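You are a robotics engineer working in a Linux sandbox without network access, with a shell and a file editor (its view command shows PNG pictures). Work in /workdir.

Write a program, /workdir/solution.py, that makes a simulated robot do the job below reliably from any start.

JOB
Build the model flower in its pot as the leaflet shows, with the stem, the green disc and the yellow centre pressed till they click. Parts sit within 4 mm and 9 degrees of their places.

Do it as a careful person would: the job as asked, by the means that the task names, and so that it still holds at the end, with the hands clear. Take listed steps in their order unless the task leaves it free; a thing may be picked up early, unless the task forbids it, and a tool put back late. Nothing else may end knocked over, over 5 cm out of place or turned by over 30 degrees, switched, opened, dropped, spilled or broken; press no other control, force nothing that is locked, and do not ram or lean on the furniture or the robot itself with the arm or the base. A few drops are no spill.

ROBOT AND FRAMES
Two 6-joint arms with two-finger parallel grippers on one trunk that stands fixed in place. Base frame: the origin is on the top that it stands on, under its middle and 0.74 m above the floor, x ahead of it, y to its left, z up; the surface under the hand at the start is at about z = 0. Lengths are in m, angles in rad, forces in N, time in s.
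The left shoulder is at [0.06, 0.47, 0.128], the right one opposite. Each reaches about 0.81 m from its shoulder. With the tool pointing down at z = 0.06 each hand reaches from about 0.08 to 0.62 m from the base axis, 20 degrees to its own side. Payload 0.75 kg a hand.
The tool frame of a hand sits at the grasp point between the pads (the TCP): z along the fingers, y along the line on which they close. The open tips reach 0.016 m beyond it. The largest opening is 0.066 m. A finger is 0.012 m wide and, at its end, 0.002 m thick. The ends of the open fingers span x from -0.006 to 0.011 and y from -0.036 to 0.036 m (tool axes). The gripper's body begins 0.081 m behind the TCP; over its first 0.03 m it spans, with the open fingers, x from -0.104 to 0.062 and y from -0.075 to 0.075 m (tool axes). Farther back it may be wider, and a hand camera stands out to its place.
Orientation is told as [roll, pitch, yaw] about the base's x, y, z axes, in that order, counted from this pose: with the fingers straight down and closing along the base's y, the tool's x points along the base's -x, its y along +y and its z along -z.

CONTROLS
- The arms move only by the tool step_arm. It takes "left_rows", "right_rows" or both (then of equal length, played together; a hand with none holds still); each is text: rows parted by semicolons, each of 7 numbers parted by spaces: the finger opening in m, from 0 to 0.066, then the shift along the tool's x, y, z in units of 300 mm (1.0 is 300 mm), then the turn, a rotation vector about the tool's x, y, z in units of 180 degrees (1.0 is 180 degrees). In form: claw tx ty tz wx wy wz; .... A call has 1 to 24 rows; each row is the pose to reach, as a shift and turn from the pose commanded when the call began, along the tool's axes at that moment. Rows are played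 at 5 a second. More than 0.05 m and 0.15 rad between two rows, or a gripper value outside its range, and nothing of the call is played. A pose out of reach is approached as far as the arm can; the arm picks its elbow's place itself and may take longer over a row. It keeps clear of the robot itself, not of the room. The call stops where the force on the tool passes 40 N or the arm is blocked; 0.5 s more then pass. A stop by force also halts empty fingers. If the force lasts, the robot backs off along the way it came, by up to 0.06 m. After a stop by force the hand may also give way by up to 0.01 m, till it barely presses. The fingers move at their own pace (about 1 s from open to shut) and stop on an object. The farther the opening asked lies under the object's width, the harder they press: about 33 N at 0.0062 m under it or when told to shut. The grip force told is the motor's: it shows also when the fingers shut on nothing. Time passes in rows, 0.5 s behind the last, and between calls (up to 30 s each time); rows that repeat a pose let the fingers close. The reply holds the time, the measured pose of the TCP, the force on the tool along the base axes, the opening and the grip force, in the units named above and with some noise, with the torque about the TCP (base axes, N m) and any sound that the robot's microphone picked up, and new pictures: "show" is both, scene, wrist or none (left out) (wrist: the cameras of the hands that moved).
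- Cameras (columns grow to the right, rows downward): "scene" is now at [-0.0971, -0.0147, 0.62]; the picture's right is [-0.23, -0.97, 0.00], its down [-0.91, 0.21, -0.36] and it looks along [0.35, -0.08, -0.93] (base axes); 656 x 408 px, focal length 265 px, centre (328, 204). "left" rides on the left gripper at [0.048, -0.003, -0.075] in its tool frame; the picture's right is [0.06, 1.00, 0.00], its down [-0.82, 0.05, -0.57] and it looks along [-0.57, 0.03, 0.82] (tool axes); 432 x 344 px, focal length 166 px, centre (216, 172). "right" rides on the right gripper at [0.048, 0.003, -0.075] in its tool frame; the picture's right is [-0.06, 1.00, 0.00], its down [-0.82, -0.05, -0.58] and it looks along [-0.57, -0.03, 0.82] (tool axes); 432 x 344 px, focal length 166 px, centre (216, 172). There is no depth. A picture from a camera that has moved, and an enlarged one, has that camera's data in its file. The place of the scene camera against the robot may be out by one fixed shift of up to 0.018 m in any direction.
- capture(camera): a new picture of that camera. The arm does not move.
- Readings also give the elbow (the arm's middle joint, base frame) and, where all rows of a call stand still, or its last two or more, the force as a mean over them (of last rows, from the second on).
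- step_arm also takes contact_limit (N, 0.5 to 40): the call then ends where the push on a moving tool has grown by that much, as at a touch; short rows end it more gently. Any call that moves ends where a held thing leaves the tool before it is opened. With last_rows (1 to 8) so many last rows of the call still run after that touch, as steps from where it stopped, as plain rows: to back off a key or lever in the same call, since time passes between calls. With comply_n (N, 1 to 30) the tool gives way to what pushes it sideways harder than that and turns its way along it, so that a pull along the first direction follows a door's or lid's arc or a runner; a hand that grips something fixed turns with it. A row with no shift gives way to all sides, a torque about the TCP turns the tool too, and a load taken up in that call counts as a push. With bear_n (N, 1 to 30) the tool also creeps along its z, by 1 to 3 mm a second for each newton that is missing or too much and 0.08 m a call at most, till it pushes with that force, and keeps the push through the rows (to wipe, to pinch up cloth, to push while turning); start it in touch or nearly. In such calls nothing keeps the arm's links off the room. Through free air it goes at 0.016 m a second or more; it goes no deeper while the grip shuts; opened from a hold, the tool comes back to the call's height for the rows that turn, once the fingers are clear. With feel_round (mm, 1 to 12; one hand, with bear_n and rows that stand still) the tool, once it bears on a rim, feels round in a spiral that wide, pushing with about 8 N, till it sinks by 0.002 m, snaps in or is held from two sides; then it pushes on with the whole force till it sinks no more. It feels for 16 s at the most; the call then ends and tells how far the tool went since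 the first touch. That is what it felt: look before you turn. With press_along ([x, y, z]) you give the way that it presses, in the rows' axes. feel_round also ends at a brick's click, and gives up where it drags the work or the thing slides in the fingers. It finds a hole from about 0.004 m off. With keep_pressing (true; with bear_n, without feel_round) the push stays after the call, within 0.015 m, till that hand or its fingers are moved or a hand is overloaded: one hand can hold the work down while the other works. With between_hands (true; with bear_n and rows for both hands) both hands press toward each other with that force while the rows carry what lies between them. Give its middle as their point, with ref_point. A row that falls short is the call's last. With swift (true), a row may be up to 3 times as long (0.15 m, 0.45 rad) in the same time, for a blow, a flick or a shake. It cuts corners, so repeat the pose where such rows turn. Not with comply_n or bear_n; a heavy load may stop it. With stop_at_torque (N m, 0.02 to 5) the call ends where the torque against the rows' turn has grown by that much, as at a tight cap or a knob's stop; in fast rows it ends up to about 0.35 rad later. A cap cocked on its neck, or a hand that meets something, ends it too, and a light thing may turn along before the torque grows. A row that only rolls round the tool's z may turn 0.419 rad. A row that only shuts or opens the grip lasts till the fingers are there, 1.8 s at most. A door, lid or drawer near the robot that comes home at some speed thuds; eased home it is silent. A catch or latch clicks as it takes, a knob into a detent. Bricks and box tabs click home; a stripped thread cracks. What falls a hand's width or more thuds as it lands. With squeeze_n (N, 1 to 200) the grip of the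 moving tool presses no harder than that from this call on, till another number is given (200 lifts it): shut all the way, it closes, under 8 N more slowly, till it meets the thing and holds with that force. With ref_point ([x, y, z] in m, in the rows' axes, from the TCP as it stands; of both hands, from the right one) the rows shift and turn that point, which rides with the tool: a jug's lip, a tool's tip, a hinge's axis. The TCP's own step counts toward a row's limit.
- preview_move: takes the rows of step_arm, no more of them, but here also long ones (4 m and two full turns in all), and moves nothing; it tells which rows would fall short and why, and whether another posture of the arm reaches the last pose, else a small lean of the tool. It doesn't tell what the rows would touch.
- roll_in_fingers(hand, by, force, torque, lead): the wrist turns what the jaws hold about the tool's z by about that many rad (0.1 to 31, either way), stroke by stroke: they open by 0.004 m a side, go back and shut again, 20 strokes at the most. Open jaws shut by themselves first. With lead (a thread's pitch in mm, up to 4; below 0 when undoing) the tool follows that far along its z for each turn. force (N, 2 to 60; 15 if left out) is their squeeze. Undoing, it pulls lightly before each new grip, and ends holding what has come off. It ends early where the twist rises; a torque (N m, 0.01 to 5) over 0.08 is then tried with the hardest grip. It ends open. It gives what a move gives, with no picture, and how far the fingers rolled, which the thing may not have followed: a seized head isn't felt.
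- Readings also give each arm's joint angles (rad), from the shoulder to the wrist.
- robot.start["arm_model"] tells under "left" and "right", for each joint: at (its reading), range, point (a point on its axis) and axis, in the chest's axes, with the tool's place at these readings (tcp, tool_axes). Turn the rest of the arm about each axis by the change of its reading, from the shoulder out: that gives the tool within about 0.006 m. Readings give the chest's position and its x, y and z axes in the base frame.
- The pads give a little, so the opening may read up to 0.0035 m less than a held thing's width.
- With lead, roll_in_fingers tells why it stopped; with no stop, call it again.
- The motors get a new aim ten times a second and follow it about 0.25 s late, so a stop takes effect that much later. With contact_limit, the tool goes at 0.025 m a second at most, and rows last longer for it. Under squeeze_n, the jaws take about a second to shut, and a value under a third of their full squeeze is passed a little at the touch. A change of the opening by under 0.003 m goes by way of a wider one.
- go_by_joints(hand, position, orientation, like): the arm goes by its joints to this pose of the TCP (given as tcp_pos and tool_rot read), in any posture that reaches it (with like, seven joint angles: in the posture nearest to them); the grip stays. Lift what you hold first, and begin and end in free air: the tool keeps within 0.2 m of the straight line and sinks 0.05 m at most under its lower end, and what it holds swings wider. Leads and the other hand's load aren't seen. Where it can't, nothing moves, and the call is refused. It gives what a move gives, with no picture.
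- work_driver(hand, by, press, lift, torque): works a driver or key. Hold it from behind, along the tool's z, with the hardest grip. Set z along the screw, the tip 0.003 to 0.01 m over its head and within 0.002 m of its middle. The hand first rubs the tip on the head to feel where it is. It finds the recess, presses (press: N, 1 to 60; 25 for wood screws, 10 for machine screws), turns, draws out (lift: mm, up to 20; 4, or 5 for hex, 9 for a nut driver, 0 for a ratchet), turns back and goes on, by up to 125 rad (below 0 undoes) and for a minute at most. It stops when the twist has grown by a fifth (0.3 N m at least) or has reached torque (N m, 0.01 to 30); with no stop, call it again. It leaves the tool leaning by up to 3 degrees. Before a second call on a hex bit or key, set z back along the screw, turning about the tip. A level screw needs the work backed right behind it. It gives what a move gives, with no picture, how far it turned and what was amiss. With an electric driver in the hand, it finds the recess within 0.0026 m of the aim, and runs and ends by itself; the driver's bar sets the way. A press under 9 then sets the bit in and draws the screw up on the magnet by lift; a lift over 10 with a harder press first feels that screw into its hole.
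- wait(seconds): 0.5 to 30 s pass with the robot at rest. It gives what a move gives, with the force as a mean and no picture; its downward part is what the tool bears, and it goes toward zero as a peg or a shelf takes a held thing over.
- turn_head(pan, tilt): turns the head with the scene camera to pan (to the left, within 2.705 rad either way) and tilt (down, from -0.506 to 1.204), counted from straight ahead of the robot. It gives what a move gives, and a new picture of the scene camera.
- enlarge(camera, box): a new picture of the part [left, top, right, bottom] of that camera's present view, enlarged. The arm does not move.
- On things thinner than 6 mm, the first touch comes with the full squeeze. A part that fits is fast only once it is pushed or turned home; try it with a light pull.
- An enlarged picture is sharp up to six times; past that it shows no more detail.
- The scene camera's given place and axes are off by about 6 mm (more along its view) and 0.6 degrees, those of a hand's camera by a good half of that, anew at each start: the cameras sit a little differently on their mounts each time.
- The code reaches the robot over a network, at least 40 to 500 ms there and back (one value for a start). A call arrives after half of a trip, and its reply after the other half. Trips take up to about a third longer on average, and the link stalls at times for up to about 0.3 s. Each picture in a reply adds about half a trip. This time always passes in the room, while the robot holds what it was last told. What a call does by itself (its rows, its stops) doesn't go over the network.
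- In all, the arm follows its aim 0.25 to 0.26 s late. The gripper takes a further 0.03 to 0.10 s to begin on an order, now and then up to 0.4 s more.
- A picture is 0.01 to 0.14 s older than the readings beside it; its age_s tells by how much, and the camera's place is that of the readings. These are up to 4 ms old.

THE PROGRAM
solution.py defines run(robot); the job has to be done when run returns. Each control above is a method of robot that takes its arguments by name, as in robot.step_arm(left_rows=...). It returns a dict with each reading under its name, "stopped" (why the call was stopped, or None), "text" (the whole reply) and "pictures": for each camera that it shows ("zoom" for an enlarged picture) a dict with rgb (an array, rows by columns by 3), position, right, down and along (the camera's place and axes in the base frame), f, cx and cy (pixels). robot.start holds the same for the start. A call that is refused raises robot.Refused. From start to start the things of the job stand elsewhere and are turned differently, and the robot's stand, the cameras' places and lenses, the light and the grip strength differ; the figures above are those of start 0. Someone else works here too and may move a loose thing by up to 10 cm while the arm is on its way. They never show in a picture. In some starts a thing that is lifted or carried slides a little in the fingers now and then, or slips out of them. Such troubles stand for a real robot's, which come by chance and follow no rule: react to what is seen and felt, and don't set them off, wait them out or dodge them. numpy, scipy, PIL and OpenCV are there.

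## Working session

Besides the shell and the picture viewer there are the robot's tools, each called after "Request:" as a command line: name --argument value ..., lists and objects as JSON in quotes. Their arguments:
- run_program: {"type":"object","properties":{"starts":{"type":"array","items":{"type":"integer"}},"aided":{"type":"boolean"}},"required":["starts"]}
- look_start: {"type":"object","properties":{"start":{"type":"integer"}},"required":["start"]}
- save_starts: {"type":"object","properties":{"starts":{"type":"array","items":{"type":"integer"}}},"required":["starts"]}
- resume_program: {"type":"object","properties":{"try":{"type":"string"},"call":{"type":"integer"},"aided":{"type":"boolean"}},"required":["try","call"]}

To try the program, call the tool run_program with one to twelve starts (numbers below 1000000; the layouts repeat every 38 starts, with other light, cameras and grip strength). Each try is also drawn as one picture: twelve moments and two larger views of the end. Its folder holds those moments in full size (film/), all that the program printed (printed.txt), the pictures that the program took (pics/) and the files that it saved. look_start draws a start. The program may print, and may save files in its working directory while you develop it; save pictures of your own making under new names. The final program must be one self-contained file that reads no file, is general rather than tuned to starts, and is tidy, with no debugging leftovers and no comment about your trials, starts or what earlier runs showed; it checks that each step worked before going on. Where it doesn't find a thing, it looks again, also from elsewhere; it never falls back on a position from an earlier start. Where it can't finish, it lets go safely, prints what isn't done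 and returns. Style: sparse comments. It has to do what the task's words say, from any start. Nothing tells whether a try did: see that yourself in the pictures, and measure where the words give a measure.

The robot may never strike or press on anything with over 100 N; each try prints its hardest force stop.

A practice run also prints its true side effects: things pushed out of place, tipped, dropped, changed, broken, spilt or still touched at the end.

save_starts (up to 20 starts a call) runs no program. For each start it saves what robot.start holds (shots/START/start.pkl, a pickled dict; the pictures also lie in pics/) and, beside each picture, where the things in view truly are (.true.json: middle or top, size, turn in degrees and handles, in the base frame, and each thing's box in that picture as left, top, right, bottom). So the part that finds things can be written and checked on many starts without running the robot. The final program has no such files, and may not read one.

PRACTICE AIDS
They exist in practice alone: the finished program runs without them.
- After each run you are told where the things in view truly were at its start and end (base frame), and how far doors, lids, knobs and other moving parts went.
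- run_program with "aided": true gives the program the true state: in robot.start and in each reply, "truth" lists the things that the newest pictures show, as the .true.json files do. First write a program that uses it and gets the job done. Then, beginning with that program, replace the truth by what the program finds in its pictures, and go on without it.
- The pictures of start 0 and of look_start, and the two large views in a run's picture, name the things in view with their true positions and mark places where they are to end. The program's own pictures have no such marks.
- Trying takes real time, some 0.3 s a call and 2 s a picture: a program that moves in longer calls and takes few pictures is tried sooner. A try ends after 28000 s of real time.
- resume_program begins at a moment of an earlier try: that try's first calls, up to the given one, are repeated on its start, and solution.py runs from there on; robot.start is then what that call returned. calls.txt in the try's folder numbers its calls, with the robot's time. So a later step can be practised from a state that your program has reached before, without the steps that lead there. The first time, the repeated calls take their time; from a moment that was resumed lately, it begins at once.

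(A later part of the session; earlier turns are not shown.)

```bash
cd /workdir; cat src/h_holds.py
```

```text
# ---------------------------------------------------------------- ways to hold the parts

NEVER = np.inf
STANDOFF, HOVER, LIFT = 0.06, 0.024, 0.03


@dataclasses.dataclass(eq=False)
class Hold:
    """A hand on a part: the tool's pose in the part's frame, and how ill that suits putting the part in."""
    hand: str
    T: np.ndarray
    zone: str
    width: float
    cost: float
    shaky: bool = False


def pinch(point, closing, down, lean, depth):
    """Both tool poses that lean from down and reach depth (mm) past the point (mm) with their lowest corner."""
    approach = rot(closing * lean * DEG) @ down
    angle = max(abs(lean) * DEG, 1e-3)
    inset = min(depth / 2 / np.sin(angle), 5)
    back = depth / np.cos(angle) - inset * np.tan(angle)
    for y in (closing, -closing):
        R = np.c_[np.cross(y, approach), y, approach]
        on_tool = TIP + np.array([np.sign(R[:, 0] @ down) * (5 - inset), 0, -back]) * MM
        yield pose(R, np.multiply(point, MM) - R @ on_tool)


def holds(zone, width, point, depth, ways, leans, cost=lambda lean, T: NEVER):
    return [Hold(hand, T, zone, width * MM, cost(lean, T)) for hand in HANDS for closing, down in ways
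            for lean in leans for T in pinch(point, closing, down, lean, depth)]


def all_round(down, step=30):
    return [(rot(EZ * a * DEG) @ EY, rot(EZ * a * DEG) @ down) for a in range(0, 360, step)]


def blade_holds(width, thick, point, slope, by_edges, by_faces):
    along, _, normal = rot(-EY * slope * DEG).T
    flat = [(normal, rot(normal * a * DEG) @ -along) for a in range(-120, 121, 30)]
    return (holds('blade', width, point, 3.3, [(EY, -normal)], range(-45, 46, 15), lambda lean, T: by_edges)
            + holds('blade', width, point, 3.3, [(EY, normal)], range(-40, 41, 20))
            + holds('blade', thick, point, 4, flat, [0], lambda lean, T: by_faces)
            + [dataclasses.replace(hold, shaky=True) for d in (-16, 11) for hold in
               holds('blade', 0.88 * width, point + d * along, 3.3, [(EY, -normal), (EY, normal)], (-30, 0, 30))])


HOLDS = {
    STEM: holds('middle', 15.8, (0, 0, 60), 9, all_round(-EX), (-45, -30, 0),
                lambda lean, T: (lean + 45) / 45 + 2 * (T[2, 0] < 0))
    + holds('foot', 15.8, (0, 0, 14), 9, all_round(-EX), (0, 30)),
    LEAF: holds('root', 10, (-2.5, 0, 10), 5, [(EY, -EZ)], (-60, -45, -30, -15, -6, 0, 6, 12, 20), lambda lean, T: 0)
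    + holds('root', 10, (0, 0, 8), 4, [(EY, EX)], (-15, 0, 15))
    + holds('root', 6, (0, 0, -9), 5, [(EY, EZ)], range(-60, 61, 20))
    + blade_holds(33.8, 3.5, (34.9, 0, 38), 38, 4, 4),
    DISC: holds('peg', 9, (0, 0, 5), 4.2, all_round(-EZ), (10, 25, 40), lambda lean, T: lean / 50)
    + holds('rim', 58, (0, 0, -5), 7, all_round(-EZ), (20, 50), lambda lean, T: 1.5)
    + holds('hub', 19.5, (0, 0, -24), 5, all_round(EZ, 45), (20, 60)),
    PETAL: holds('root', 9.4, (2, 0, 2), 3.6, [(EY, -EZ)], range(-50, 11, 10), lambda lean, T: abs(lean + 15) / 70)
    + holds('root', 9.4, (-0.5, 0, 2), 3.6, [(EY, -EZ)], (20, 28, 36, 45), lambda lean, T: lean / 45)
    + holds('root', 4.6, (0, 0, -6), 4, [(EY, EZ)], range(-40, 41, 20))
    + blade_holds(26.4, 3, (40, 0, 8.3), 11, 8, NEVER),
    CENTRE: holds('rim', 46, (0, 0, 12), 5.5, all_round(-EZ), (10, 25, 40), lambda lean, T: lean / 50)
    + holds('hub', 21.9, (0, 0, 2), 3.3, all_round(EZ, 45), (10, 40))
    + holds('hub', 22, (0, 0, 11), 2, [(EZ, down) for _, down in all_round(EX)], [0]),
}


def askew(hold, angle):
    """The hold leant sideways, for a part that lies awkwardly."""
    pivot = TIP - (3 * MM + hold.width / 2 * abs(np.sin(angle))) * EZ
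    T = hold.T @ pose(p=TIP - 3 * MM * EZ) @ turn(EX, angle) @ pose(p=-pivot)
    return dataclasses.replace(hold, T=T, width=hold.width * np.cos(angle) + 6 * MM * abs(np.sin(angle)))


def freeing(hold):
    """The opening that lets go of a part."""
    return min(hold.width + (0.004 if hold.width < 0.0095 else 0.012), FULL_OPEN)


def shortfall(T, width):
    """How far the fingertips of a tool at T reach below a part's shoulder, and so keep it from its seat."""
    return max(0, *(-lowest(T @ shift(y=s * width / 2), TIPS[s]) for s in (1, -1)))


def strain(q):
    return 0.4 * abs(q[3]) + 0.1 * abs(q[5]) + ramp(q[4], 0.6, 0.25) + ramp(q[2], 0.95, 0.6) + ramp(abs(q[5]), 2.7, 3)


def risk(room):
    return NEVER if room < -1.5 * MM else max(4 - room / MM, 0) ** 2 / 9


def gripper(T, opening):
    return [Node(T, shape=PALM)] + [Node(T @ shift(y=s * opening / 2), shape=FINGERS[s]) for s in (1, -1)]


Step = collections.namedtuple('Step', 'kind hold where')


class Planner:
    """Finds the cheapest chain of picking, passing, setting down and putting in for one part."""
    PASS, REST, ASKEW, ASIDE = 3.5, 3.0, 4.0, 16.0

    def __init__(self, bench, part, seats, doubts, rng):
        self.bench, self.part, self.shape = bench, part, part.shape
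        self.seats, self.doubts, self.rng = seats, doubts, rng
        self.others = [node for node in bench.things if node is not part]
        self.spaces = {arm.hand: Space(arm, self.others, bench.wall) for arm in bench.arms}
        self.finish, self.on_spot = functools.cache(self.finish), functools.cache(self.on_spot)

    def through(self, hold, stops, opening, margin=0.12):
        """The cost of passing tool poses, each with the extra room that it needs."""
        joints, space = [], self.spaces[hold.hand]
        for T, _ in stops:
            joints.append(ik(hold.hand, T, margin))
            if joints[-1] is None or np.abs(joints[-1] - joints[0]).max() > 1:
                return NEVER
        room = 1.0
        for T, extra in stops:
            room = min(room, space.hand_room(T, opening, hold.width) - extra * MM)
            if risk(room) == NEVER:
                return NEVER
        return risk(min(room, space.arm_room(joints[0]) - 0.012)) + max(map(strain, joints))

    def pick(self, hold, at):
        """Cost and opening for taking the part where it lies."""
        T, best = at @ hold.T, (NEVER, None)
        stops = [(T @ shift(z=-back), extra) for back, extra in ((0, 0), (STANDOFF, 7), (0.012, 2), (0.03, 2))]
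        stops += [(shift(z=up) @ T, 2) for up in (2.5 * MM, LIFT)]
        for more, price in ((4, 1.5), (7, 0.6), (15, 0)) if T[2, 2] < -0.4 else ():
            opening = min(hold.width + more * MM, FULL_OPEN)
            cost = price + 6 * hold.shaky + 6 * T[2, 1] ** 2 + self.through(hold, stops, opening)
            if cost >= best[0]:
                break
            best = cost, opening
        return best

    def insertion(self, hold, at):
        if hold.cost == NEVER or (self.shape is PETAL and shortfall(hold.T, hold.width) > ENTRY[PETAL] - 4.4 * MM):
            return NEVER
        T = at @ shift(z=ENTRY[self.shape] - 6 * MM) @ hold.T
        stops = [(T, -2), (shift(z=HOVER + 6 * MM) @ T, 5), (T @ shift(z=-0.04), 0), (shift(z=0.008) @ T, 0)]
        if hold in HOLDS[self.shape]:
            cost = self.through(hold, stops, freeing(hold))
        else:
            cost = self.through(hold, [(T, extra - 2) for T, extra in stops], freeing(hold), 0.05)
        if cost < NEVER and self.shape is LEAF:
            eye = T @ self.spaces[hold.hand].arm.eye.T
            cost += 12 * hidden(eye[:3, 3], apply(at, LEAF.points), self.bench.built).mean()
        return hold.cost + cost

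    def finish(self, hold):
        """Cost and seat for putting the part in with this hold."""
        cost, seat = min(((self.insertion(hold, seat.world) + extra, seat) for seat, extra in self.seats.items()),
                         key=lambda option: option[0])
        if self.shape is DISC and hold in HOLDS[DISC]:
            # The hidden socket may lie an eighth of a turn further round.
            cost = max(cost, min(self.insertion(hold, s.world @ turn(EZ, np.pi / 4)) for s in self.seats))
        return cost + self.doubt('insert', hold), seat

    def doubt(self, kind, hold):
        return sum(2.5 / (1 + (gap(hold.T, bad.hold.T)[1] / 0.3) ** 2) for bad in self.doubts
                   if (bad.kind, bad.hold.hand, bad.hold.zone) == (kind, hold.hand, hold.zone))

    def spots(self):
        """Poses in which the part would lie flat and free, the roomiest first."""
        P = Cloud(self.others + [node for arm in self.bench.arms for node in arm.base], self.bench.wall).P
        found = []
        for x, y, yaw in self.rng.uniform((0.06, -0.42, 0), (self.bench.wall - 0.2, 0.42, 2 * np.pi), (1500, 3)):
            T = resting(self.shape, turn(EZ, yaw) @ RESTS[self.shape][0], np.array([x, y, 0]))
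            near = P[(np.abs(P[:, 0] - x) < 0.12) & (np.abs(P[:, 1] - y) < 0.12)]
            R = rot(EZ * yaw)[:2, :2]
            own = apply(T, self.shape.points)[:, :2] @ R
            flat = near[:, :2] @ R
            away = np.maximum(own.min(0) - flat, flat - own.max(0)).max(1)
            free = away[near[:, 2] > 6.5 * MM].min(initial=0.05)
            if free > 0.012:
                found.append((-min(free, 0.035), len(found), shift(z=near[away < 0.005, 2].max(initial=0)) @ T))
        return [T for _, _, T in sorted(found)[:300]]

    def on_spot(self, hold, index):
        return self.pick(hold, self.spots[index])[0]

    def rest(self, first, second):
        """Cost and pose for setting the part down so that it can be taken with the second hold."""
        best, tried = (NEVER, None), 0
        for index, T in enumerate(self.spots):
            if all(ik(h.hand, T @ h.T, 0.1) is not None for h in (first, second)):
                cost = self.on_spot(second, index) + 0.5 * self.on_spot(first, index)
                best = min(best, (cost, T), key=lambda option: option[0])
                tried += 1 if cost == NEVER else 5
                if tried > 60:
                    break
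        return best

    def meeting(self, first, second):
        """Cost and pose of the part for passing it from the first hold to the second."""
        giver = np.vstack([apply(node.T, node.shape.dots) for node in gripper(first.T, freeing(first))])
        room = min(node.shape.distance(apply(inv(node.T), giver)).min()
                   for back in (0, 0.03) for node in gripper(second.T @ shift(z=-back), second.width + 0.015))
        best, found = (NEVER, None), 0
        if room < 6 * MM:
            return best
        across = unit(sum(-SIDE[h.hand] * h.T[:3, 2] for h in (first, second)))
        facing = Rotation.align_vectors([EY], [across])[0].as_matrix()
        for _ in range(120):
            R = rot(self.rng.normal(0, 0.3, 3)) @ rot(EY * self.rng.uniform(0, 2 * np.pi)) @ facing
            T = pose(R, self.rng.uniform((0.1, -0.22, 0.1), (0.42, 0.22, 0.38)))
            if all(ik(h.hand, T @ h.T, 0.15) is not None for h in (first, second)):
                cost = 3 * T[2, 3] + risk(self.spaces['left'].things.room(T, self.shape) - 0.025) + 0.5 * sum(
                    self.through(h, [(T @ h.T @ shift(z=-back), 24) for back in (0, STANDOFF)], FULL_OPEN, 0.15)
                    for h in (first, second))
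                best = min(best, (cost + risk(room - 8 * MM), T), key=lambda option: option[0])
                found += cost < NEVER
                if found > 5:
                    break
        return best

    def changes(self, hold):
        """The holds that can follow on this one, and how."""
        def from_above(h):
            return (RESTS[self.shape][0] @ h.T)[2, 2] < -0.4

        for other in HOLDS[self.shape]:
            if from_above(hold) and from_above(other):
                yield self.REST, 'rest', other
            if other.hand != hold.hand and other.zone != hold.zone and other.T[:3, 2] @ hold.T[:3, 2] < 0.35:
                yield self.PASS, 'pass', other

    def plan(self, held=None):
        """The steps from where the part lies, or from the hold that has it, to its seat."""
        queue, order, done, budget = [], itertools.count(), set(), 250

        def offer(cost, ahead, *entry):
            if cost + ahead < NEVER:
                heapq.heappush(queue, (cost + ahead, next(order), cost, *entry))

        def offer_picks(cost, ways):
            for way in ways:
                price, opening = self.pick(way, self.part.world)
                offer(cost + price + self.doubt('pick', way), 0, 'reached', way, [Step('pick', way, opening)], None)

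        def ahead_of(hold):
            return min(self.finish(hold)[0], self.REST + 4)

        if held:
            offer(0, 0, 'reached', held, [], None)
        else:
            offer_picks(0, HOLDS[self.shape])
            for k in (1, 2, 3):
                offer(self.ASKEW + k, 3, 'askew', None, [], 15 * k * DEG)
        while queue:
            _, _, cost, kind, hold, steps, before = heapq.heappop(queue)
            if kind == 'finished':
                return steps
            if kind == 'askew':
                offer_picks(cost, [askew(way, s * before) for way in HOLDS[self.shape] for s in (1, -1)])
            elif kind == 'spread':
                for price, change, other in self.changes(hold):
                    offer(cost + price + self.doubt(change, other), 1.5 + ahead_of(other), change, other, steps, hold)
            elif kind == 'reached' and hold not in done:
                done.add(hold)
                price, seat = self.finish(hold)
                offer(cost + price, 0, 'finished', hold, steps + [Step('insert', hold, seat)], None)
                offer(cost + self.ASIDE, 0, 'finished', hold, steps + [Step('aside', hold, None)], None)
                offer(cost, self.REST + 1.5, 'spread', hold, steps, None)
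            elif hold not in done and budget > 0:
                price, where = (self.rest if kind == 'rest' else self.meeting)(before, hold)
                offer(cost + price, ahead_of(hold), 'reached', hold, steps + [Step(kind, hold, where)], None)
                budget -= 1
        raise Trouble('no way found to take up the %s' % NAMES[self.shape])
```

```bash
cd /workdir; python3 tools/lg.py 038 2032 | cut -c1-200 | head -150
```

```text
16 #1 b0 l13 pot(358,-84;60) pin#2 stem(340,115,24;0,-0,-92).88 <pick l:middle/16:45+ ins l:middle/16:45+> aim#5(-0.4,-0.3,0.9).95 g14.2 <ins l:middle/16:45+> w#7(-1.5,-1.2,39.1) w#8(0.8,-0.9,17.2) w#
105 #11 b1 l12 pot(357,-84;60) pin#12 leaf(375,-241,19;-2,50,180).81 <pick r:b34:-8- ins r:b34:-8-> aim#16(-0.5,0.9,-0.5).93 g32.6 <ins r:b34:-7-> w#18(1.7,3.1,39.5) w#19(0.8,1.1,18.1) w#20(-0.3,0.1,1
193 #24 b2 l11 pot(358,-84;60) pin#25 leaf(234,-8,14;8,45,128).89 <pick l:r10:-30- rest r:b34:-8+ ins r:b34:-8+> aim#28(-0.3,-0.2,0.2).90 g9.0 <rest r:b34:-8+ ins r:b34:-8+> 
241 #31 b2 l11 pot(358,-84;60) pin#32 leaf(347,27,14;2,50,165).85 <pick r:b34:-8+ ins r:b34:-8+> aim#35(1.0,-1.1,-6.3).85 g48.1 !! the right hand cannot get at the leaf. 
292 #36 b2 l11 pot(358,-84;60) pin#37 leaf(349,21,14;1,50,165).85 <pick r:b34:-8+ ins r:b34:-8+> aim#40(-0.3,-1.1,-7.1).85 g48.4 !! the right hand cannot get at the leaf. 
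343 #41 b2 l11 pot(358,-84;60) pin#42 leaf(331,21,13;-0,49,164).70 <pick r:b34:-8+ ins r:b34:-8+> aim#45(0.2,-2.2,-6.1).84 g48.4 !! the right hand cannot get at the leaf. 
391 #46 b2 l11 pot(358,-84;60) pin#47 leaf(332,21,13;-0,50,164).80 <pick r:r10:-30+ pass l:b4:52- ins l:b4:52-> aim#51(1.0,-0.2,-1.6).62 g9.0 <rest r:b34:-8+ ins r:b34:-8+> 
453 #54 b2 l11 pot(358,-84;60) pin#55 leaf(227,-168,15;-0,49,104).90 <pick r:r10:-30+ pass l:b4:52- ins l:b4:52-> aim#58(-0.1,-0.6,0.4).81 g9.3 <rest r:b34:-8+ ins r:b34:-8+> 
506 #61 b2 l11 pot(358,-84;60) pin#62 leaf(221,-44,14;-1,49,-162).91 <pick r:r10:-45- pass l:b4:52- ins l:b4:52-> aim#66(0.3,-0.4,0.2).90 g9.2 <rest r:b34:-8+ ins r:b34:-8+> 
566 #69 b2 l11 pot(358,-84;60) pin#70 leaf(101,-61,13;1,50,17).85 <pick r:r10:-45+ pass l:b4:52- ins l:b4:52-> aim#73(0.5,0,0.6).80 g10.0 <rest r:b34:-8+ ins r:b34:-8+> 
616 #76 b2 l11 pot(358,-84;60) pin#77 leaf(31,-270,14;1,50,45).83 <pick r:r10:-45+ pass l:b4:52- ins l:b4:52-> aim#80(0,0.4,0.5).84 g10.4 <rest r:b34:-8+ ins r:b34:-8+> load#82(4,-0,0;-1,-3,-0).92 
667 #83 b2 l11 pot(358,-84;60) pin#84 leaf(251,-89,14;-0,50,-153).93 <pick r:r10:-30- pass l:b4:52- ins l:b4:52-> aim#88(-0.5,-0.7,0.3).94 g8.7 <rest r:b34:-8+ ins r:b34:-8+> 
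726 #91 b2 l11 pot(358,-84;60) pin#92 leaf(229,-164,14;2,50,101).83 <pick l:b34:-23- rest r:b34:-8+ ins r:b34:-8+> aim#97(0.9,0,-0.3).83 g32.5 <rest r:b34:-8+ ins r:b34:-8+> 
798 #100 b2 l11 pot(358,-84;60) pin#101 leaf(69,-84,14;0,50,21).86 <pick r:r10:-45+ pass l:b4:52- ins l:b4:52-> aim#104(-0.3,-0.5,0.5).80 g11.5 <rest r:b34:-8+ ins r:b34:-8+> 
848 #107 b2 l11 pot(358,-84;60) pin#108 leaf(465,-324,14;-1,50,-89).87 <pick r:r10:-45- pass l:b4:52- ins l:b4:52-> aim#112(-0.6,0.3,-0.5).94 g9.1 <rest r:b34:-8+ ins r:b34:-8+> 
906 #115 b2 l11 pot(358,-84;60) pin#116 leaf(30,-129,14;-1,49,30).80 <pick r:r10:-45+ pass l:b4:52- ins l:b4:52-> aim#119(0,0.2,0).83 g10.4 <rest r:b34:-8+ ins r:b34:-8+> 
955 #122 b2 l11 pot(358,-84;60) pin#123 leaf(253,-91,14;-0,50,130).92 <pick r:r10:-45+ pass l:b4:52- ins l:b4:52-> aim#126(-0.4,0.1,0.1).88 g9.8 <rest r:b34:-8+ ins r:b34:-8+> 
1006 #129 b2 l11 pot(358,-84;60) pin#130 leaf(59,-96,13;0,50,26).82 <pick r:r10:-45+ pass l:b4:52- ins l:b4:52-> aim#133(-0.1,-0.1,0.1).80 g10.8 <rest r:b34:-8+ ins r:b34:-8+> !! Not done: leaf, disc,
```

```bash
cd /workdir; ls runs | tail -12; cat tmp/m2.py; cat tools/offline.py; cat tools/snap.py | head -80
```

```text
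037_start2018
037_start2033
037_start2045
037_start2052
038_start1001
038_start2032
038_start2046
038_start2057
038_start2080
038_start2082
038_start2093
038_start68
import cv2,sys,numpy as np
# m2.py run start n... : stack overlays vertically (3-wide) or two surveys a row
ims=[cv2.imread('runs/%s_start%s/o%03d.jpg'%(sys.argv[1],a.split(':')[0],int(a.split(':')[1]))) for a in sys.argv[2:]]
rows=[];cur=[]
for im in ims:
    if sum(c.shape[1] for c in cur)+im.shape[1]>1312: rows.append(cur);cur=[]
    cur.append(im)
rows.append(cur);out=[]
for r in rows:
    h=max(c.shape[0] for c in r);r=np.hstack([np.pad(c,((0,h-c.shape[0]),(0,0),(0,0))) for c in r]);out.append(r)
w=max(r.shape[1] for r in out)
cv2.imwrite('tmp/a.png',np.vstack([np.pad(r,((0,0),(0,w-r.shape[1]),(0,0))) for r in out]))
exec(open('/workdir/tools/lib.py').read())
ALLS=[POT,LEAFLET,*BOARDS,*COUNTS]
class FR:
    Refused=KeyError
    def __init__(s,st=0): s.start=pickle.load(open('/workdir/shots/%d/start.pkl'%(st%38),'rb'))
    def turn_head(s,**k): return s.start
def setq(a,q):
    a.q=q;a.read=fk(a.hand,q);a.tool.T=a.read.copy()
    for l,T in zip(a.links,a.link_poses(q)): l.T=T
    for f,s in zip(a.fingers,(1,-1)): f.T=shift(y=s*a.opening/2)
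def job_at(run,st,n,wall=.724):
    j=Job(FR(st));b=j.bench;b.wall=wall
    L=dict(pickle.load(open('/workdir/runs/%s_start%d/keep.pkl'%(run,st),'rb')))[n]
    for k,i,T in L:
        if k=='f': ([b.pot,b.leaflet]+b.boards)[i].T=T
        else:
            p=Node(T,shape=ALLS[i])
            if k=='b': p.attach(next(x for x in [b.pot]+b.built if x.shape is BASES[p.shape]))
            (b.built if k=='b' else b.loose).append(p)
    for a in j.arms.values(): setq(a,ik(a.hand,pose(DOWN,(0.28,0.52*SIDE[a.hand],0.28))))
    return j
def hs(h): return '%s:%s/%.0f:%.0f%s'%(h.hand[0],h.zone,h.width*1e3,np.arctan2(-h.T[0,2],-h.T[2,2])/DEG if h.zone in('root','blade') else np.arccos(-h.T[2,2])/DEG,'+' if h.T[1,1]>0 else '-')
def grab(j,shape,name):
    h=next(h for h in HOLDS[shape] if hs(h)==name);a=j.arms[h.hand];a.held=Node(inv(h.T),a.tool,shape);a.hold=h;a.opening=h.width;a.claw=0;return a,h
exec(open('/workdir/tools/offline.py').read())
import io
SHAPES=ALLS+[PALM,UPPER_LINK,FORE_LINK,PLATE,TURRET,MAST,FINGERS[1],FINGERS[-1]]
class PR(FR):
    def __init__(s,run,st):
        FR.__init__(s,st);s.F=sorted(glob.glob('/workdir/runs/%s_start%d/pics/*.png'%(run,st)),key=lambda f:int(os.path.basename(f).split('_')[0]))[3:];s.i=0
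    def nxt(s,k): s.i+=1;return {'pictures':{k:loadpic(s.F[s.i-1])}}
    def turn_head(s,**k): return s.nxt('scene')
    def capture(s,camera): return s.nxt(camera)
    def enlarge(s,camera,box): return s.nxt('zoom')
_R=[None]
def _ss(s,d):
    s.__dict__.update(d)
    if d.get('index') is not None: s.rgb=np.asarray(loadpic(_R[0].F[d['index']])['rgb'],np.float32)
    if 'cast' not in d: s.cast=CAST(s)
VIEWS=[]
def CAST(s): VIEWS.append(s);return (0,0)
View.__setstate__=_ss
@functools.cache
def snaps(run,st): return pickle.load(open('/workdir/runs/%s_start%d/snap.pkl'%(run,st),'rb')),PR(run,st)
def load(run,st,n,k=0):
    S,r=snaps(run,st);name,_,i,data=[s for s in S if s[1]==n][k];r.i=i;_R[0]=r
    class U(pickle.Unpickler):
        def persistent_load(s,p): return r if p=='robot' else SHAPES[p] if isinstance(p,int) else globals()[p]
    VIEWS.clear();a=U(io.BytesIO(data)).load();b=getattr(a[0],'bench',a[0])
    if VIEWS and not os.environ.get('NOCAST'):
        C={c:colour_cast(np.float32(loadpic('/workdir/runs/%s_start%d/pics/000_%s.png'%(run,st,c))['rgb'])) for c in ('scene','left','right')}
        for v in VIEWS:
            v.white_things=[b.leaflet];v.cast=C['scene'] if v.eye is b.scene.eye else C[min(b.arms,key=lambda m:np.abs(m.eye.T-v.eye.T).sum()).hand]
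    return name,a
LAST=[[]];_fit=fit
def fit(sights,*a,**k): LAST[0]=sights;return _fit(sights,*a,**k)
def overlay(S=None,text='',at=None,k=1,size=(432,344),plain=False):
    S=S or LAST[0];A=[]
    for s in S: s.measure(3)
    for v in {id(s.view):s.view for s in S}.values():
        c=np.array([v.w,v.h])/2 if at is None else v.project(at);o=np.array(size)/2-k*c
        im=cv2.warpAffine(np.clip(255*(v.rgb/255)**.7,0,255).astype('u1'),np.array([[k,0,o[0]],[0,k,o[1]]],float),size,flags=cv2.INTER_CUBIC)
        for si in S:
            if si.view is v and not plain:
                for (P,n,e,c),m in zip(si.sets,si.matches()):
                    for a,b in zip(np.clip(v.pixels(apply(v.seen(si.node),P))*k+o,-9,3000),m):
                        cv2.circle(im,tuple(np.round(a*16).astype(int).tolist()),12,(0,60,255) if b>0.5 else (255,0,0),-1,cv2.LINE_AA,4)
        cv2.putText(im,text,(3,14),0,0.45,(255,255,0),1);A.append(im)
    return A
def show(rows): 
    rows=[np.hstack(r) for r in rows];w=max(r.shape[1] for r in rows)
    cv2.imwrite('/workdir/tmp/a.png',np.vstack([np.pad(r,((0,0),(0,w-r.shape[1]),(0,0))) for r in rows])[...,::-1])
def ps(T): return '%s %s'%((T[:3,3]*1e3).round(1),Rotation.from_matrix(T[:3,:3]).as_euler('xyz',degrees=True).round(1))
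def replay(run,st,n,k=0):
    name,a=load(run,st,n,k)
    try: r=getattr(a[0],name)(*a[1:])
    except Trouble as e: r='TROUBLE %s'%e
    return name,a,r
```

```bash
cd /workdir; cat src/e_arm.py src/f_plan.py
```

```text
# ---------------------------------------------------------------- one arm

class Trouble(Exception):
    pass


TIP = np.array([3, 0, 16]) * MM
FULL_OPEN = 0.066
STIFFNESS = np.array([300, 330, 600, 200, 400, 200])


def sag_and_play(hand, q):
    """How far each joint's command must lead it: against gravity, and against friction."""
    T, wrist = chain(hand, q)
    out = np.array([np.cos(q[0]), np.sin(q[0]), 0])
    load = 53 * (wrist - shoulder(hand)) @ out + 15 * (T[:3, 3] - wrist) @ out - 3
    return np.array([0, -load - 1, -6.5, 0, -1, 0]) * MM, np.array([2, 8.3 + 0.53 * abs(load), 7.3, 2.3, 4, 2]) * MM


class Arm:
    def __init__(self, robot, hand, heard):
        self.robot, self.hand, self.heard = robot, hand, heard
        picture = robot.start['pictures'][hand]
        self.command = read_pose(robot.start, hand)
        self.offset, self.twist, self.bias = np.zeros(3), np.eye(3), np.zeros((2, 6))
        self.zero, self.unsure = np.zeros(6), np.diag((np.array([1, 1, 1, 2, 2, 2]) * DEG) ** 2)
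        self.tool = Node(shape=PALM)
        self.eye = Node(inv(self.command) @ camera_pose(picture), self.tool)
        self.lens = View(picture, self.eye)
        self.fingers = [Node(parent=self.tool, shape=FINGERS[s]) for s in (1, -1)]
        self.links = [Node(shape=UPPER_LINK), Node(shape=FORE_LINK)]
        self.base = [Node(pose(p=shoulder(hand) * [1, 1, 0]), shape=shape) for shape in (PLATE, TURRET)]
        self.claw, self.held, self.hold, self.way_out = FULL_OPEN, None, None, None
        self.note(robot.start)

    @property
    def body(self):
        return [self.tool] + self.fingers + self.links

    @property
    def load(self):
        return [self.held] if self.held else []

    def link_poses(self, q):
        R = rot(EZ * q[0]) @ rot(EY * q[1])
        upper = pose(R, shoulder(self.hand))
        return upper, upper @ pose(rot(EY * q[2]), (CRANK, 0, UPPER))

    def ghost(self, q, opening):
        """The arm's shapes at other joint angles."""
        T = fk(self.hand, q)
        poses = T, T @ shift(y=opening / 2), T @ shift(y=-opening / 2), *self.link_poses(q)
        return [Node(at, shape=node.shape) for at, node in zip(poses, self.body)]

    def note(self, reply):
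        self.angles = list(reply[self.hand + '_joint angles'])
        self.q = read_joints(reply, self.hand) + self.zero
        self.read = fk(self.hand, self.q)
        self.opening = reply[self.hand + '_opening']
        self.tool.T = pose(self.twist @ self.read[:3, :3], self.read[:3, 3] + self.offset)
        for finger, s in zip(self.fingers, (1, -1)):
            finger.T = shift(y=s * self.opening / 2)
        for link, T in zip(self.links, self.link_poses(self.q)):
            link.T = T

    def adopt(self):
        """Keep the difference between the tool as seen and as read."""
        self.offset = self.tool.T[:3, 3] - self.read[:3, 3]
        self.twist = self.tool.T[:3, :3] @ self.read[:3, :3].T

    def spread(self):
        """The covariance of the tool's true pose about its reading."""
        J = jacobian(self.hand, self.q)
        return J @ self.unsure @ J.T + np.diag(np.repeat([2 * MM, 0.6 * DEG], 3) ** 2)

    def trust(self):
        """That covariance as a prior's weights."""
        return np.linalg.inv(np.linalg.cholesky(self.spread())) @ np.kron(np.eye(2), self.read[:3, :3])

    def learn(self):
        """Put the difference down to the joints' zeros, so that it also serves in other postures."""
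        J, weight = jacobian(self.hand, self.q), np.linalg.inv(self.spread())
        error = np.r_[self.offset, rotvec(self.twist)]
        gain = self.unsure @ J.T @ weight / max(error @ weight @ error / 20, 1.2)
        self.unsure = self.unsure - gain @ J @ self.unsure + np.eye(6) * (0.03 * DEG) ** 2
        self.zero, self.q = self.zero + gain @ error, self.q + gain @ error
        self.read = fk(self.hand, self.q)
        self.adopt()

    def forget(self):
        self.tool.T, self.bias = self.read.copy(), 0.7 * self.bias
        self.adopt()

    def send(self, poses):
        poses = list(poses)
        while poses:
            rows, last, start = [], self.command, inv(self.command)
            while poses and len(rows) < 21:
                share = 1 / max(max(np.divide(gap(last, poses[0]), (0.048, 0.145))), 1)
                last = poses.pop(0) if share == 1 else blend(last, poses[0], share)
                D = start @ last
                rows.append(' '.join('%.6f' % v for v in (self.claw, *D[:3, 3] / 0.3, *rotvec(D) / np.pi)))
            reply = self.robot.step_arm(**{self.hand + '_rows': '; '.join(rows)})
            self.command = last
            self.heard(reply)
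            if reply['stopped'] or 'out of reach' in reply['text']:
                self.resync()
                raise Trouble('the %s arm %s' % (self.hand, reply['stopped'] or 'fell short'))

    def resync(self):
        """After a stop the commanded pose is unknown, so give an absolute one."""
        for share in (1, 0):
            self.command = fk(self.hand, self.q - self.zero + share * sag_and_play(self.hand, self.q)[0])
            angles = Rotation.from_matrix(self.command[:3, :3] @ DOWN).as_euler('xyz')
            with contextlib.suppress(self.robot.Refused):
                return self.heard(self.robot.go_by_joints(hand=self.hand, position=self.command[:3, 3].tolist(),
                                                          orientation=angles.tolist(), like=self.angles))

    def follow(self, path, dwell=1):
        """Lead the joints along a path, then leave the command where friction holds them; gives their last ways."""
        poses, last, way = [], self.q, np.zeros(6)
        for q in path:
            sag, play = sag_and_play(self.hand, q) + self.bias
            way = np.clip(way + (q - last) / 0.0008, -1, 1)
            poses.append(fk(self.hand, q - self.zero + sag + way * play))
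            last = q
        self.send(poses + poses[-1:] * dwell + [fk(self.hand, q - self.zero + sag)])
        return way

    def travel(self, stops):
        self.follow([q for a, b in zip([self.q] + stops, stops) for q in between(self.hand, a, b, 0.04, 0.135)])

    def line(self, T, step):
        goal = pose(self.twist.T @ T[:3, :3], T[:3, 3] - self.offset)
        n = int(max(np.divide(gap(self.read, goal), (step, 0.1)))) + 1
        path = [ik(self.hand, blend(self.read, goal, (i + 1) / n), 0.002) for i in range(n)]
        if any(q is None for q in path) or np.abs(np.diff([self.q] + path, axis=0)).max() > 0.7:
            raise Trouble('the %s arm cannot reach' % self.hand)
        return path

    def glide(self, T, step=0.015, within=None):
        """Straight to a true tool pose; with within, learn from the miss and correct it unless something blocks."""
        for _ in range(3):
            path = self.line(T, step)
            way = self.follow(path)
            miss = gap(self.tool.T, T)[0]
            if within is None or miss > 3.5 * MM:
                break
            self.bias += 0.17 * np.array([abs(way), way]) * np.clip(path[-1] - self.q, -0.008, 0.008)
            if miss < within:
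                break

    def push(self, T, force):
        """Go to T, bear straight down from there with this force and ease off again."""
        path = self.line(T, 1.2 * MM)
        J = jacobian(self.hand, path[-1])
        lead = -force * (J[2] + np.cross(J[3:].T, T[:3, :3] @ TIP)[:, 2]) / STIFFNESS
        self.follow(path + [path[-1] + lead * s for s in np.linspace(0, 1, int(force / 2) + 2)], 2)

    def grip(self, claw):
        self.claw = float(np.clip(claw, 0, FULL_OPEN))
        self.send([self.command])

    def look(self, point, radius):
        return zoom(self.robot, self.hand, self.lens, point, radius)

    def overview(self):
        return View(self.robot.capture(camera=self.hand)['pictures'][self.hand], self.eye, self.lens)

    def snapshot(self, point, radius):
        """A picture and the fingers in it, which stay behind when the arm moves on."""
        view, tool = self.look(point, radius), Node(self.tool.T)
        view.eye = Node(self.eye.T, tool)
        return view, [Node(finger.T, tool, finger.shape) for finger in self.fingers]

    def calibrate(self):
        """Place the hand's camera by where it sees the fingertips."""
        sights = []
        for claw in (0.02, FULL_OPEN):
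            self.grip(claw)
            view = self.overview()
            sights += [Sight(view, Node(finger.T, self.tool, TIPS[s]), [Node(finger.T, self.tool, KNUCKLES[s])])
                       for finger, s in zip(self.fingers, (1, -1))]
        self.eye.T[:3, 3] = 0.048, -0.003 * SIDE[self.hand], -0.075
        fit(sights, {self.eye: slack(3, 0.4)}, (16, 12, 8, 5, 3, 3))


def between(hand, a, b, step, angle):
    """Even joint steps from a to b."""
    poses = [fk(hand, a + (b - a) * s) for s in np.linspace(0, 1, 6)]
    worst = np.max([gap(A, B) for A, B in zip(poses, poses[1:])], axis=0)
    n = int(max(*(5 * worst / (step, angle)), np.abs(b - a).max() / 0.25)) + 1
    return [a + (b - a) * (i + 1) / n for i in range(n)]


def zoom(robot, camera, lens, point, radius):
    """An enlarged picture of a ball in the world."""
    P = apply(inv(lens.eye.world), point)
    size = np.array([lens.w, lens.h])
    half = size / 2 * np.clip(2 * lens.f * radius * norm(P) / max(P[2], 0.02) ** 2 / lens.h, 1 / 6, 1)
    middle = np.clip(lens.pixels(P), half, size - half)
    frame = np.round(np.r_[middle - half, middle + half]).astype(int).tolist()
    return View(robot.enlarge(camera=camera, box=frame)['pictures']['zoom'], lens.eye, lens)


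# ---------------------------------------------------------------- keeping clear

class Cloud:
    """Surface points of the things that stand in the way."""

    def __init__(self, nodes, wall):
        P = np.vstack([apply(n.world, n.shape.dots) for n in nodes])
        self.P, self.wall = P[P[:, 2] > 0.5 * MM], wall
        self.square = (self.P ** 2).sum(1)

    def near(self, T, shape, reach):
        middle = apply(T, shape.middle)
        P = self.P[self.square - 2 * (self.P @ middle) < (shape.radius + reach) ** 2 - middle @ middle]
        P = (P - T[:3, 3]) @ T[:3, :3]
        return P[np.all((P > shape.low - reach) & (P < shape.high + reach), 1)]

    def room(self, T, shape, flare=0.0, reach=0.03):
        """The shape's distance from points, table and wall; flare asks for more behind the fingertips."""
        x, _, z = apply(T, shape.points).T
        room = min((z - flare * (TIP[2] - shape.points[:, 2])).min(), self.wall - 0.025 - x.max())
        P = self.near(T, shape, reach)
        if len(P):
            room = min(room, (shape.distance(P) - flare * (TIP[2] - P[:, 2])).min())
        return min(room, reach)


@functools.cache
def swept(side, travel):
    """What a finger passes through as it closes by travel (mm)."""
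    return Shape([np.vstack([piece / MM, piece / MM - side * travel * EY]) for piece in FINGERS[side].pieces])


class Space:
    """The free room of one arm."""

    def __init__(self, arm, nodes, wall):
        self.arm, self.hand = arm, arm.hand
        own, other = (Node(pose(p=shoulder(h) * [1, 1, 0]), shape=BASE_FENCE) for h in (self.hand, OTHER[self.hand]))
        self.things = Cloud(nodes + [other, Node(shape=MAST_FENCE)], wall)
        self.with_base = Cloud(nodes + [own, other, Node(shape=MAST_FENCE)], wall)

    def hand_room(self, T, opening, closed=1.0, load=None):
        room = self.with_base.room(T, PALM, 0.065)
        for s in (1, -1):
            finger = swept(s, round(max(opening - closed, 0) / 2 / MM))
            room = min(room, self.with_base.room(T @ shift(y=s * opening / 2), finger, 0.03))
        if load:
            room = min(room, self.with_base.room(T @ load.T, load.shape))
        return room

    def arm_room(self, q):
        upper, fore = self.arm.link_poses(q)
        own = UPPER_LINK.distance(apply(inv(upper) @ fk(self.hand, q), PALM.dots)).min()
        return min(own, self.things.room(upper, UPPER_LINK), self.things.room(fore, FORE_LINK))

    def room(self, q):
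        arm = self.arm
        return min(self.hand_room(fk(self.hand, q), max(arm.opening, arm.claw), load=arm.held), self.arm_room(q))

    def route(self, goal, rng, wanted=0.02):
        """Joint stops that lead to the goal through free air."""
        start = self.arm.q
        ends = [(fk(self.hand, q), self.room(q) - 0.002) for q in (start, goal)]

        def free(q):
            T = fk(self.hand, q)
            need = min([wanted] + [room + 6 * wanted * np.dot(gap(T, end), (1, 0.1)) for end, room in ends])
            return self.room(q) > need

        def clear(a, b):
            path = between(self.hand, a, b, 0.015, 0.1)
            return all(free(q) for k in (0, 2, 1, 3) for q in path[k::4])

        def raised(q):
            T = fk(self.hand, q)
            home = unit((shoulder(self.hand) - T[:3, 3]) * [1, 1, 0])
            ways = [EZ * up + home * back for up, back in ((0.05, 0), (0.12, 0), (0.11, 0.1), (0.2, 0), (0.2, 0.13))]
            ways += [EZ * 0.06 + rot(EZ * a * DEG) @ home * 0.06 for a in range(0, 360, 60)]
            found = (ik(self.hand, pose(p=way) @ T) for way in ways)
            return [r for r in found if r is not None and np.abs(r - q).max() < 2]

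        def length(stops):
            return sum(norm((b - a) * [3, 3, 2, 1, 1, 0.7]) for a, b in zip([start] + stops, stops))

        if clear(start, goal):
            return [goal]
        firsts = [[]] + [[q] for q in raised(start) if clear(start, q)]
        lasts = [[goal]] + [[q, goal] for q in raised(goal) if clear(q, goal)]
        for first, last in sorted(itertools.product(firsts, lasts), key=lambda p: length(p[0] + p[1]))[1:]:
            if clear(([start] + first)[-1], last[0]):
                return first + last
        for _ in range(300):
            first, last = firsts[rng.integers(len(firsts))], lasts[rng.integers(len(lasts))]
            a, b = ([start] + first)[-1], last[0]
            via = a + (b - a) * rng.uniform(0, 1, 6) + rng.normal([0, -0.3, 0, 0, 0, 0], 0.25)
            via = np.clip(via, Q_LOW + 0.1, Q_HIGH - 0.1)
            if free(via):
                out, on = clear(a, via), clear(via, b)
                if out and on:
                    return first + [via] + last
                firsts += [first + [via]] * out
                lasts += [[via] + last] * on
        if wanted > 0.015:
            return self.route(goal, rng, wanted / 2)
        raise Trouble('no free way for the %s arm' % self.hand)

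    def lookouts(self, marks, blockers, elevation, distances, avoid, whim):
        """Joint angles, best first, from which the hand's camera sees the marks across the directions to avoid."""
        arm, focus = self.arm, marks.mean(0)
        options = []
        for a, rise, distance in itertools.product(np.arange(0, 360, 20) * DEG, (0, -10, 12, 25), distances):
            e = (elevation + rise) * DEG
            out = np.array([np.cos(a) * np.cos(e), np.sin(a) * np.cos(e), np.sin(e)])
            right = np.array([-np.sin(a), np.cos(a), 0])
            C = pose(np.c_[right, np.cross(right, out), -out], focus + distance * out)
            cost = (12 * hidden(C[:3, 3], marks, blockers, MM).mean() + sum(3 * (out @ d) ** 2 for d in avoid)
                    + abs(rise) / 15 + 10 * distance + whim())
            for roll, dip in itertools.product((0, 50, -50, 100, -100, 180), (24, -5)):
                q = ik(self.hand, C @ turn(EZ, roll * DEG) @ turn(EX, -dip * DEG) @ inv(arm.eye.T), 0.08)
                if q is not None:
                    options.append((cost + 0.4 * norm(q - arm.q), q))
        return (q for _, q in sorted(options, key=lambda o: o[0]) if self.room(q) > 0.022)
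```

```bash
cd /workdir; rm -f tmp/a.png; python3 tmp/m2.py 038 2032:31 2032:36 2032:33 2032:34 2032:35; ls runs/038_start2032/film; grep -n "" runs/038_start2032/printed.txt | sed -n '/#32/,/#37/p' | cut -c1-260 | head -40
```

```text
00_0s.png
01_30s.png
02_106s.png
03_170s.png
04_241s.png
05_364s.png
06_507s.png
07_597s.png
08_703s.png
09_841s.png
10_1006s.png
11_1055s.png
```

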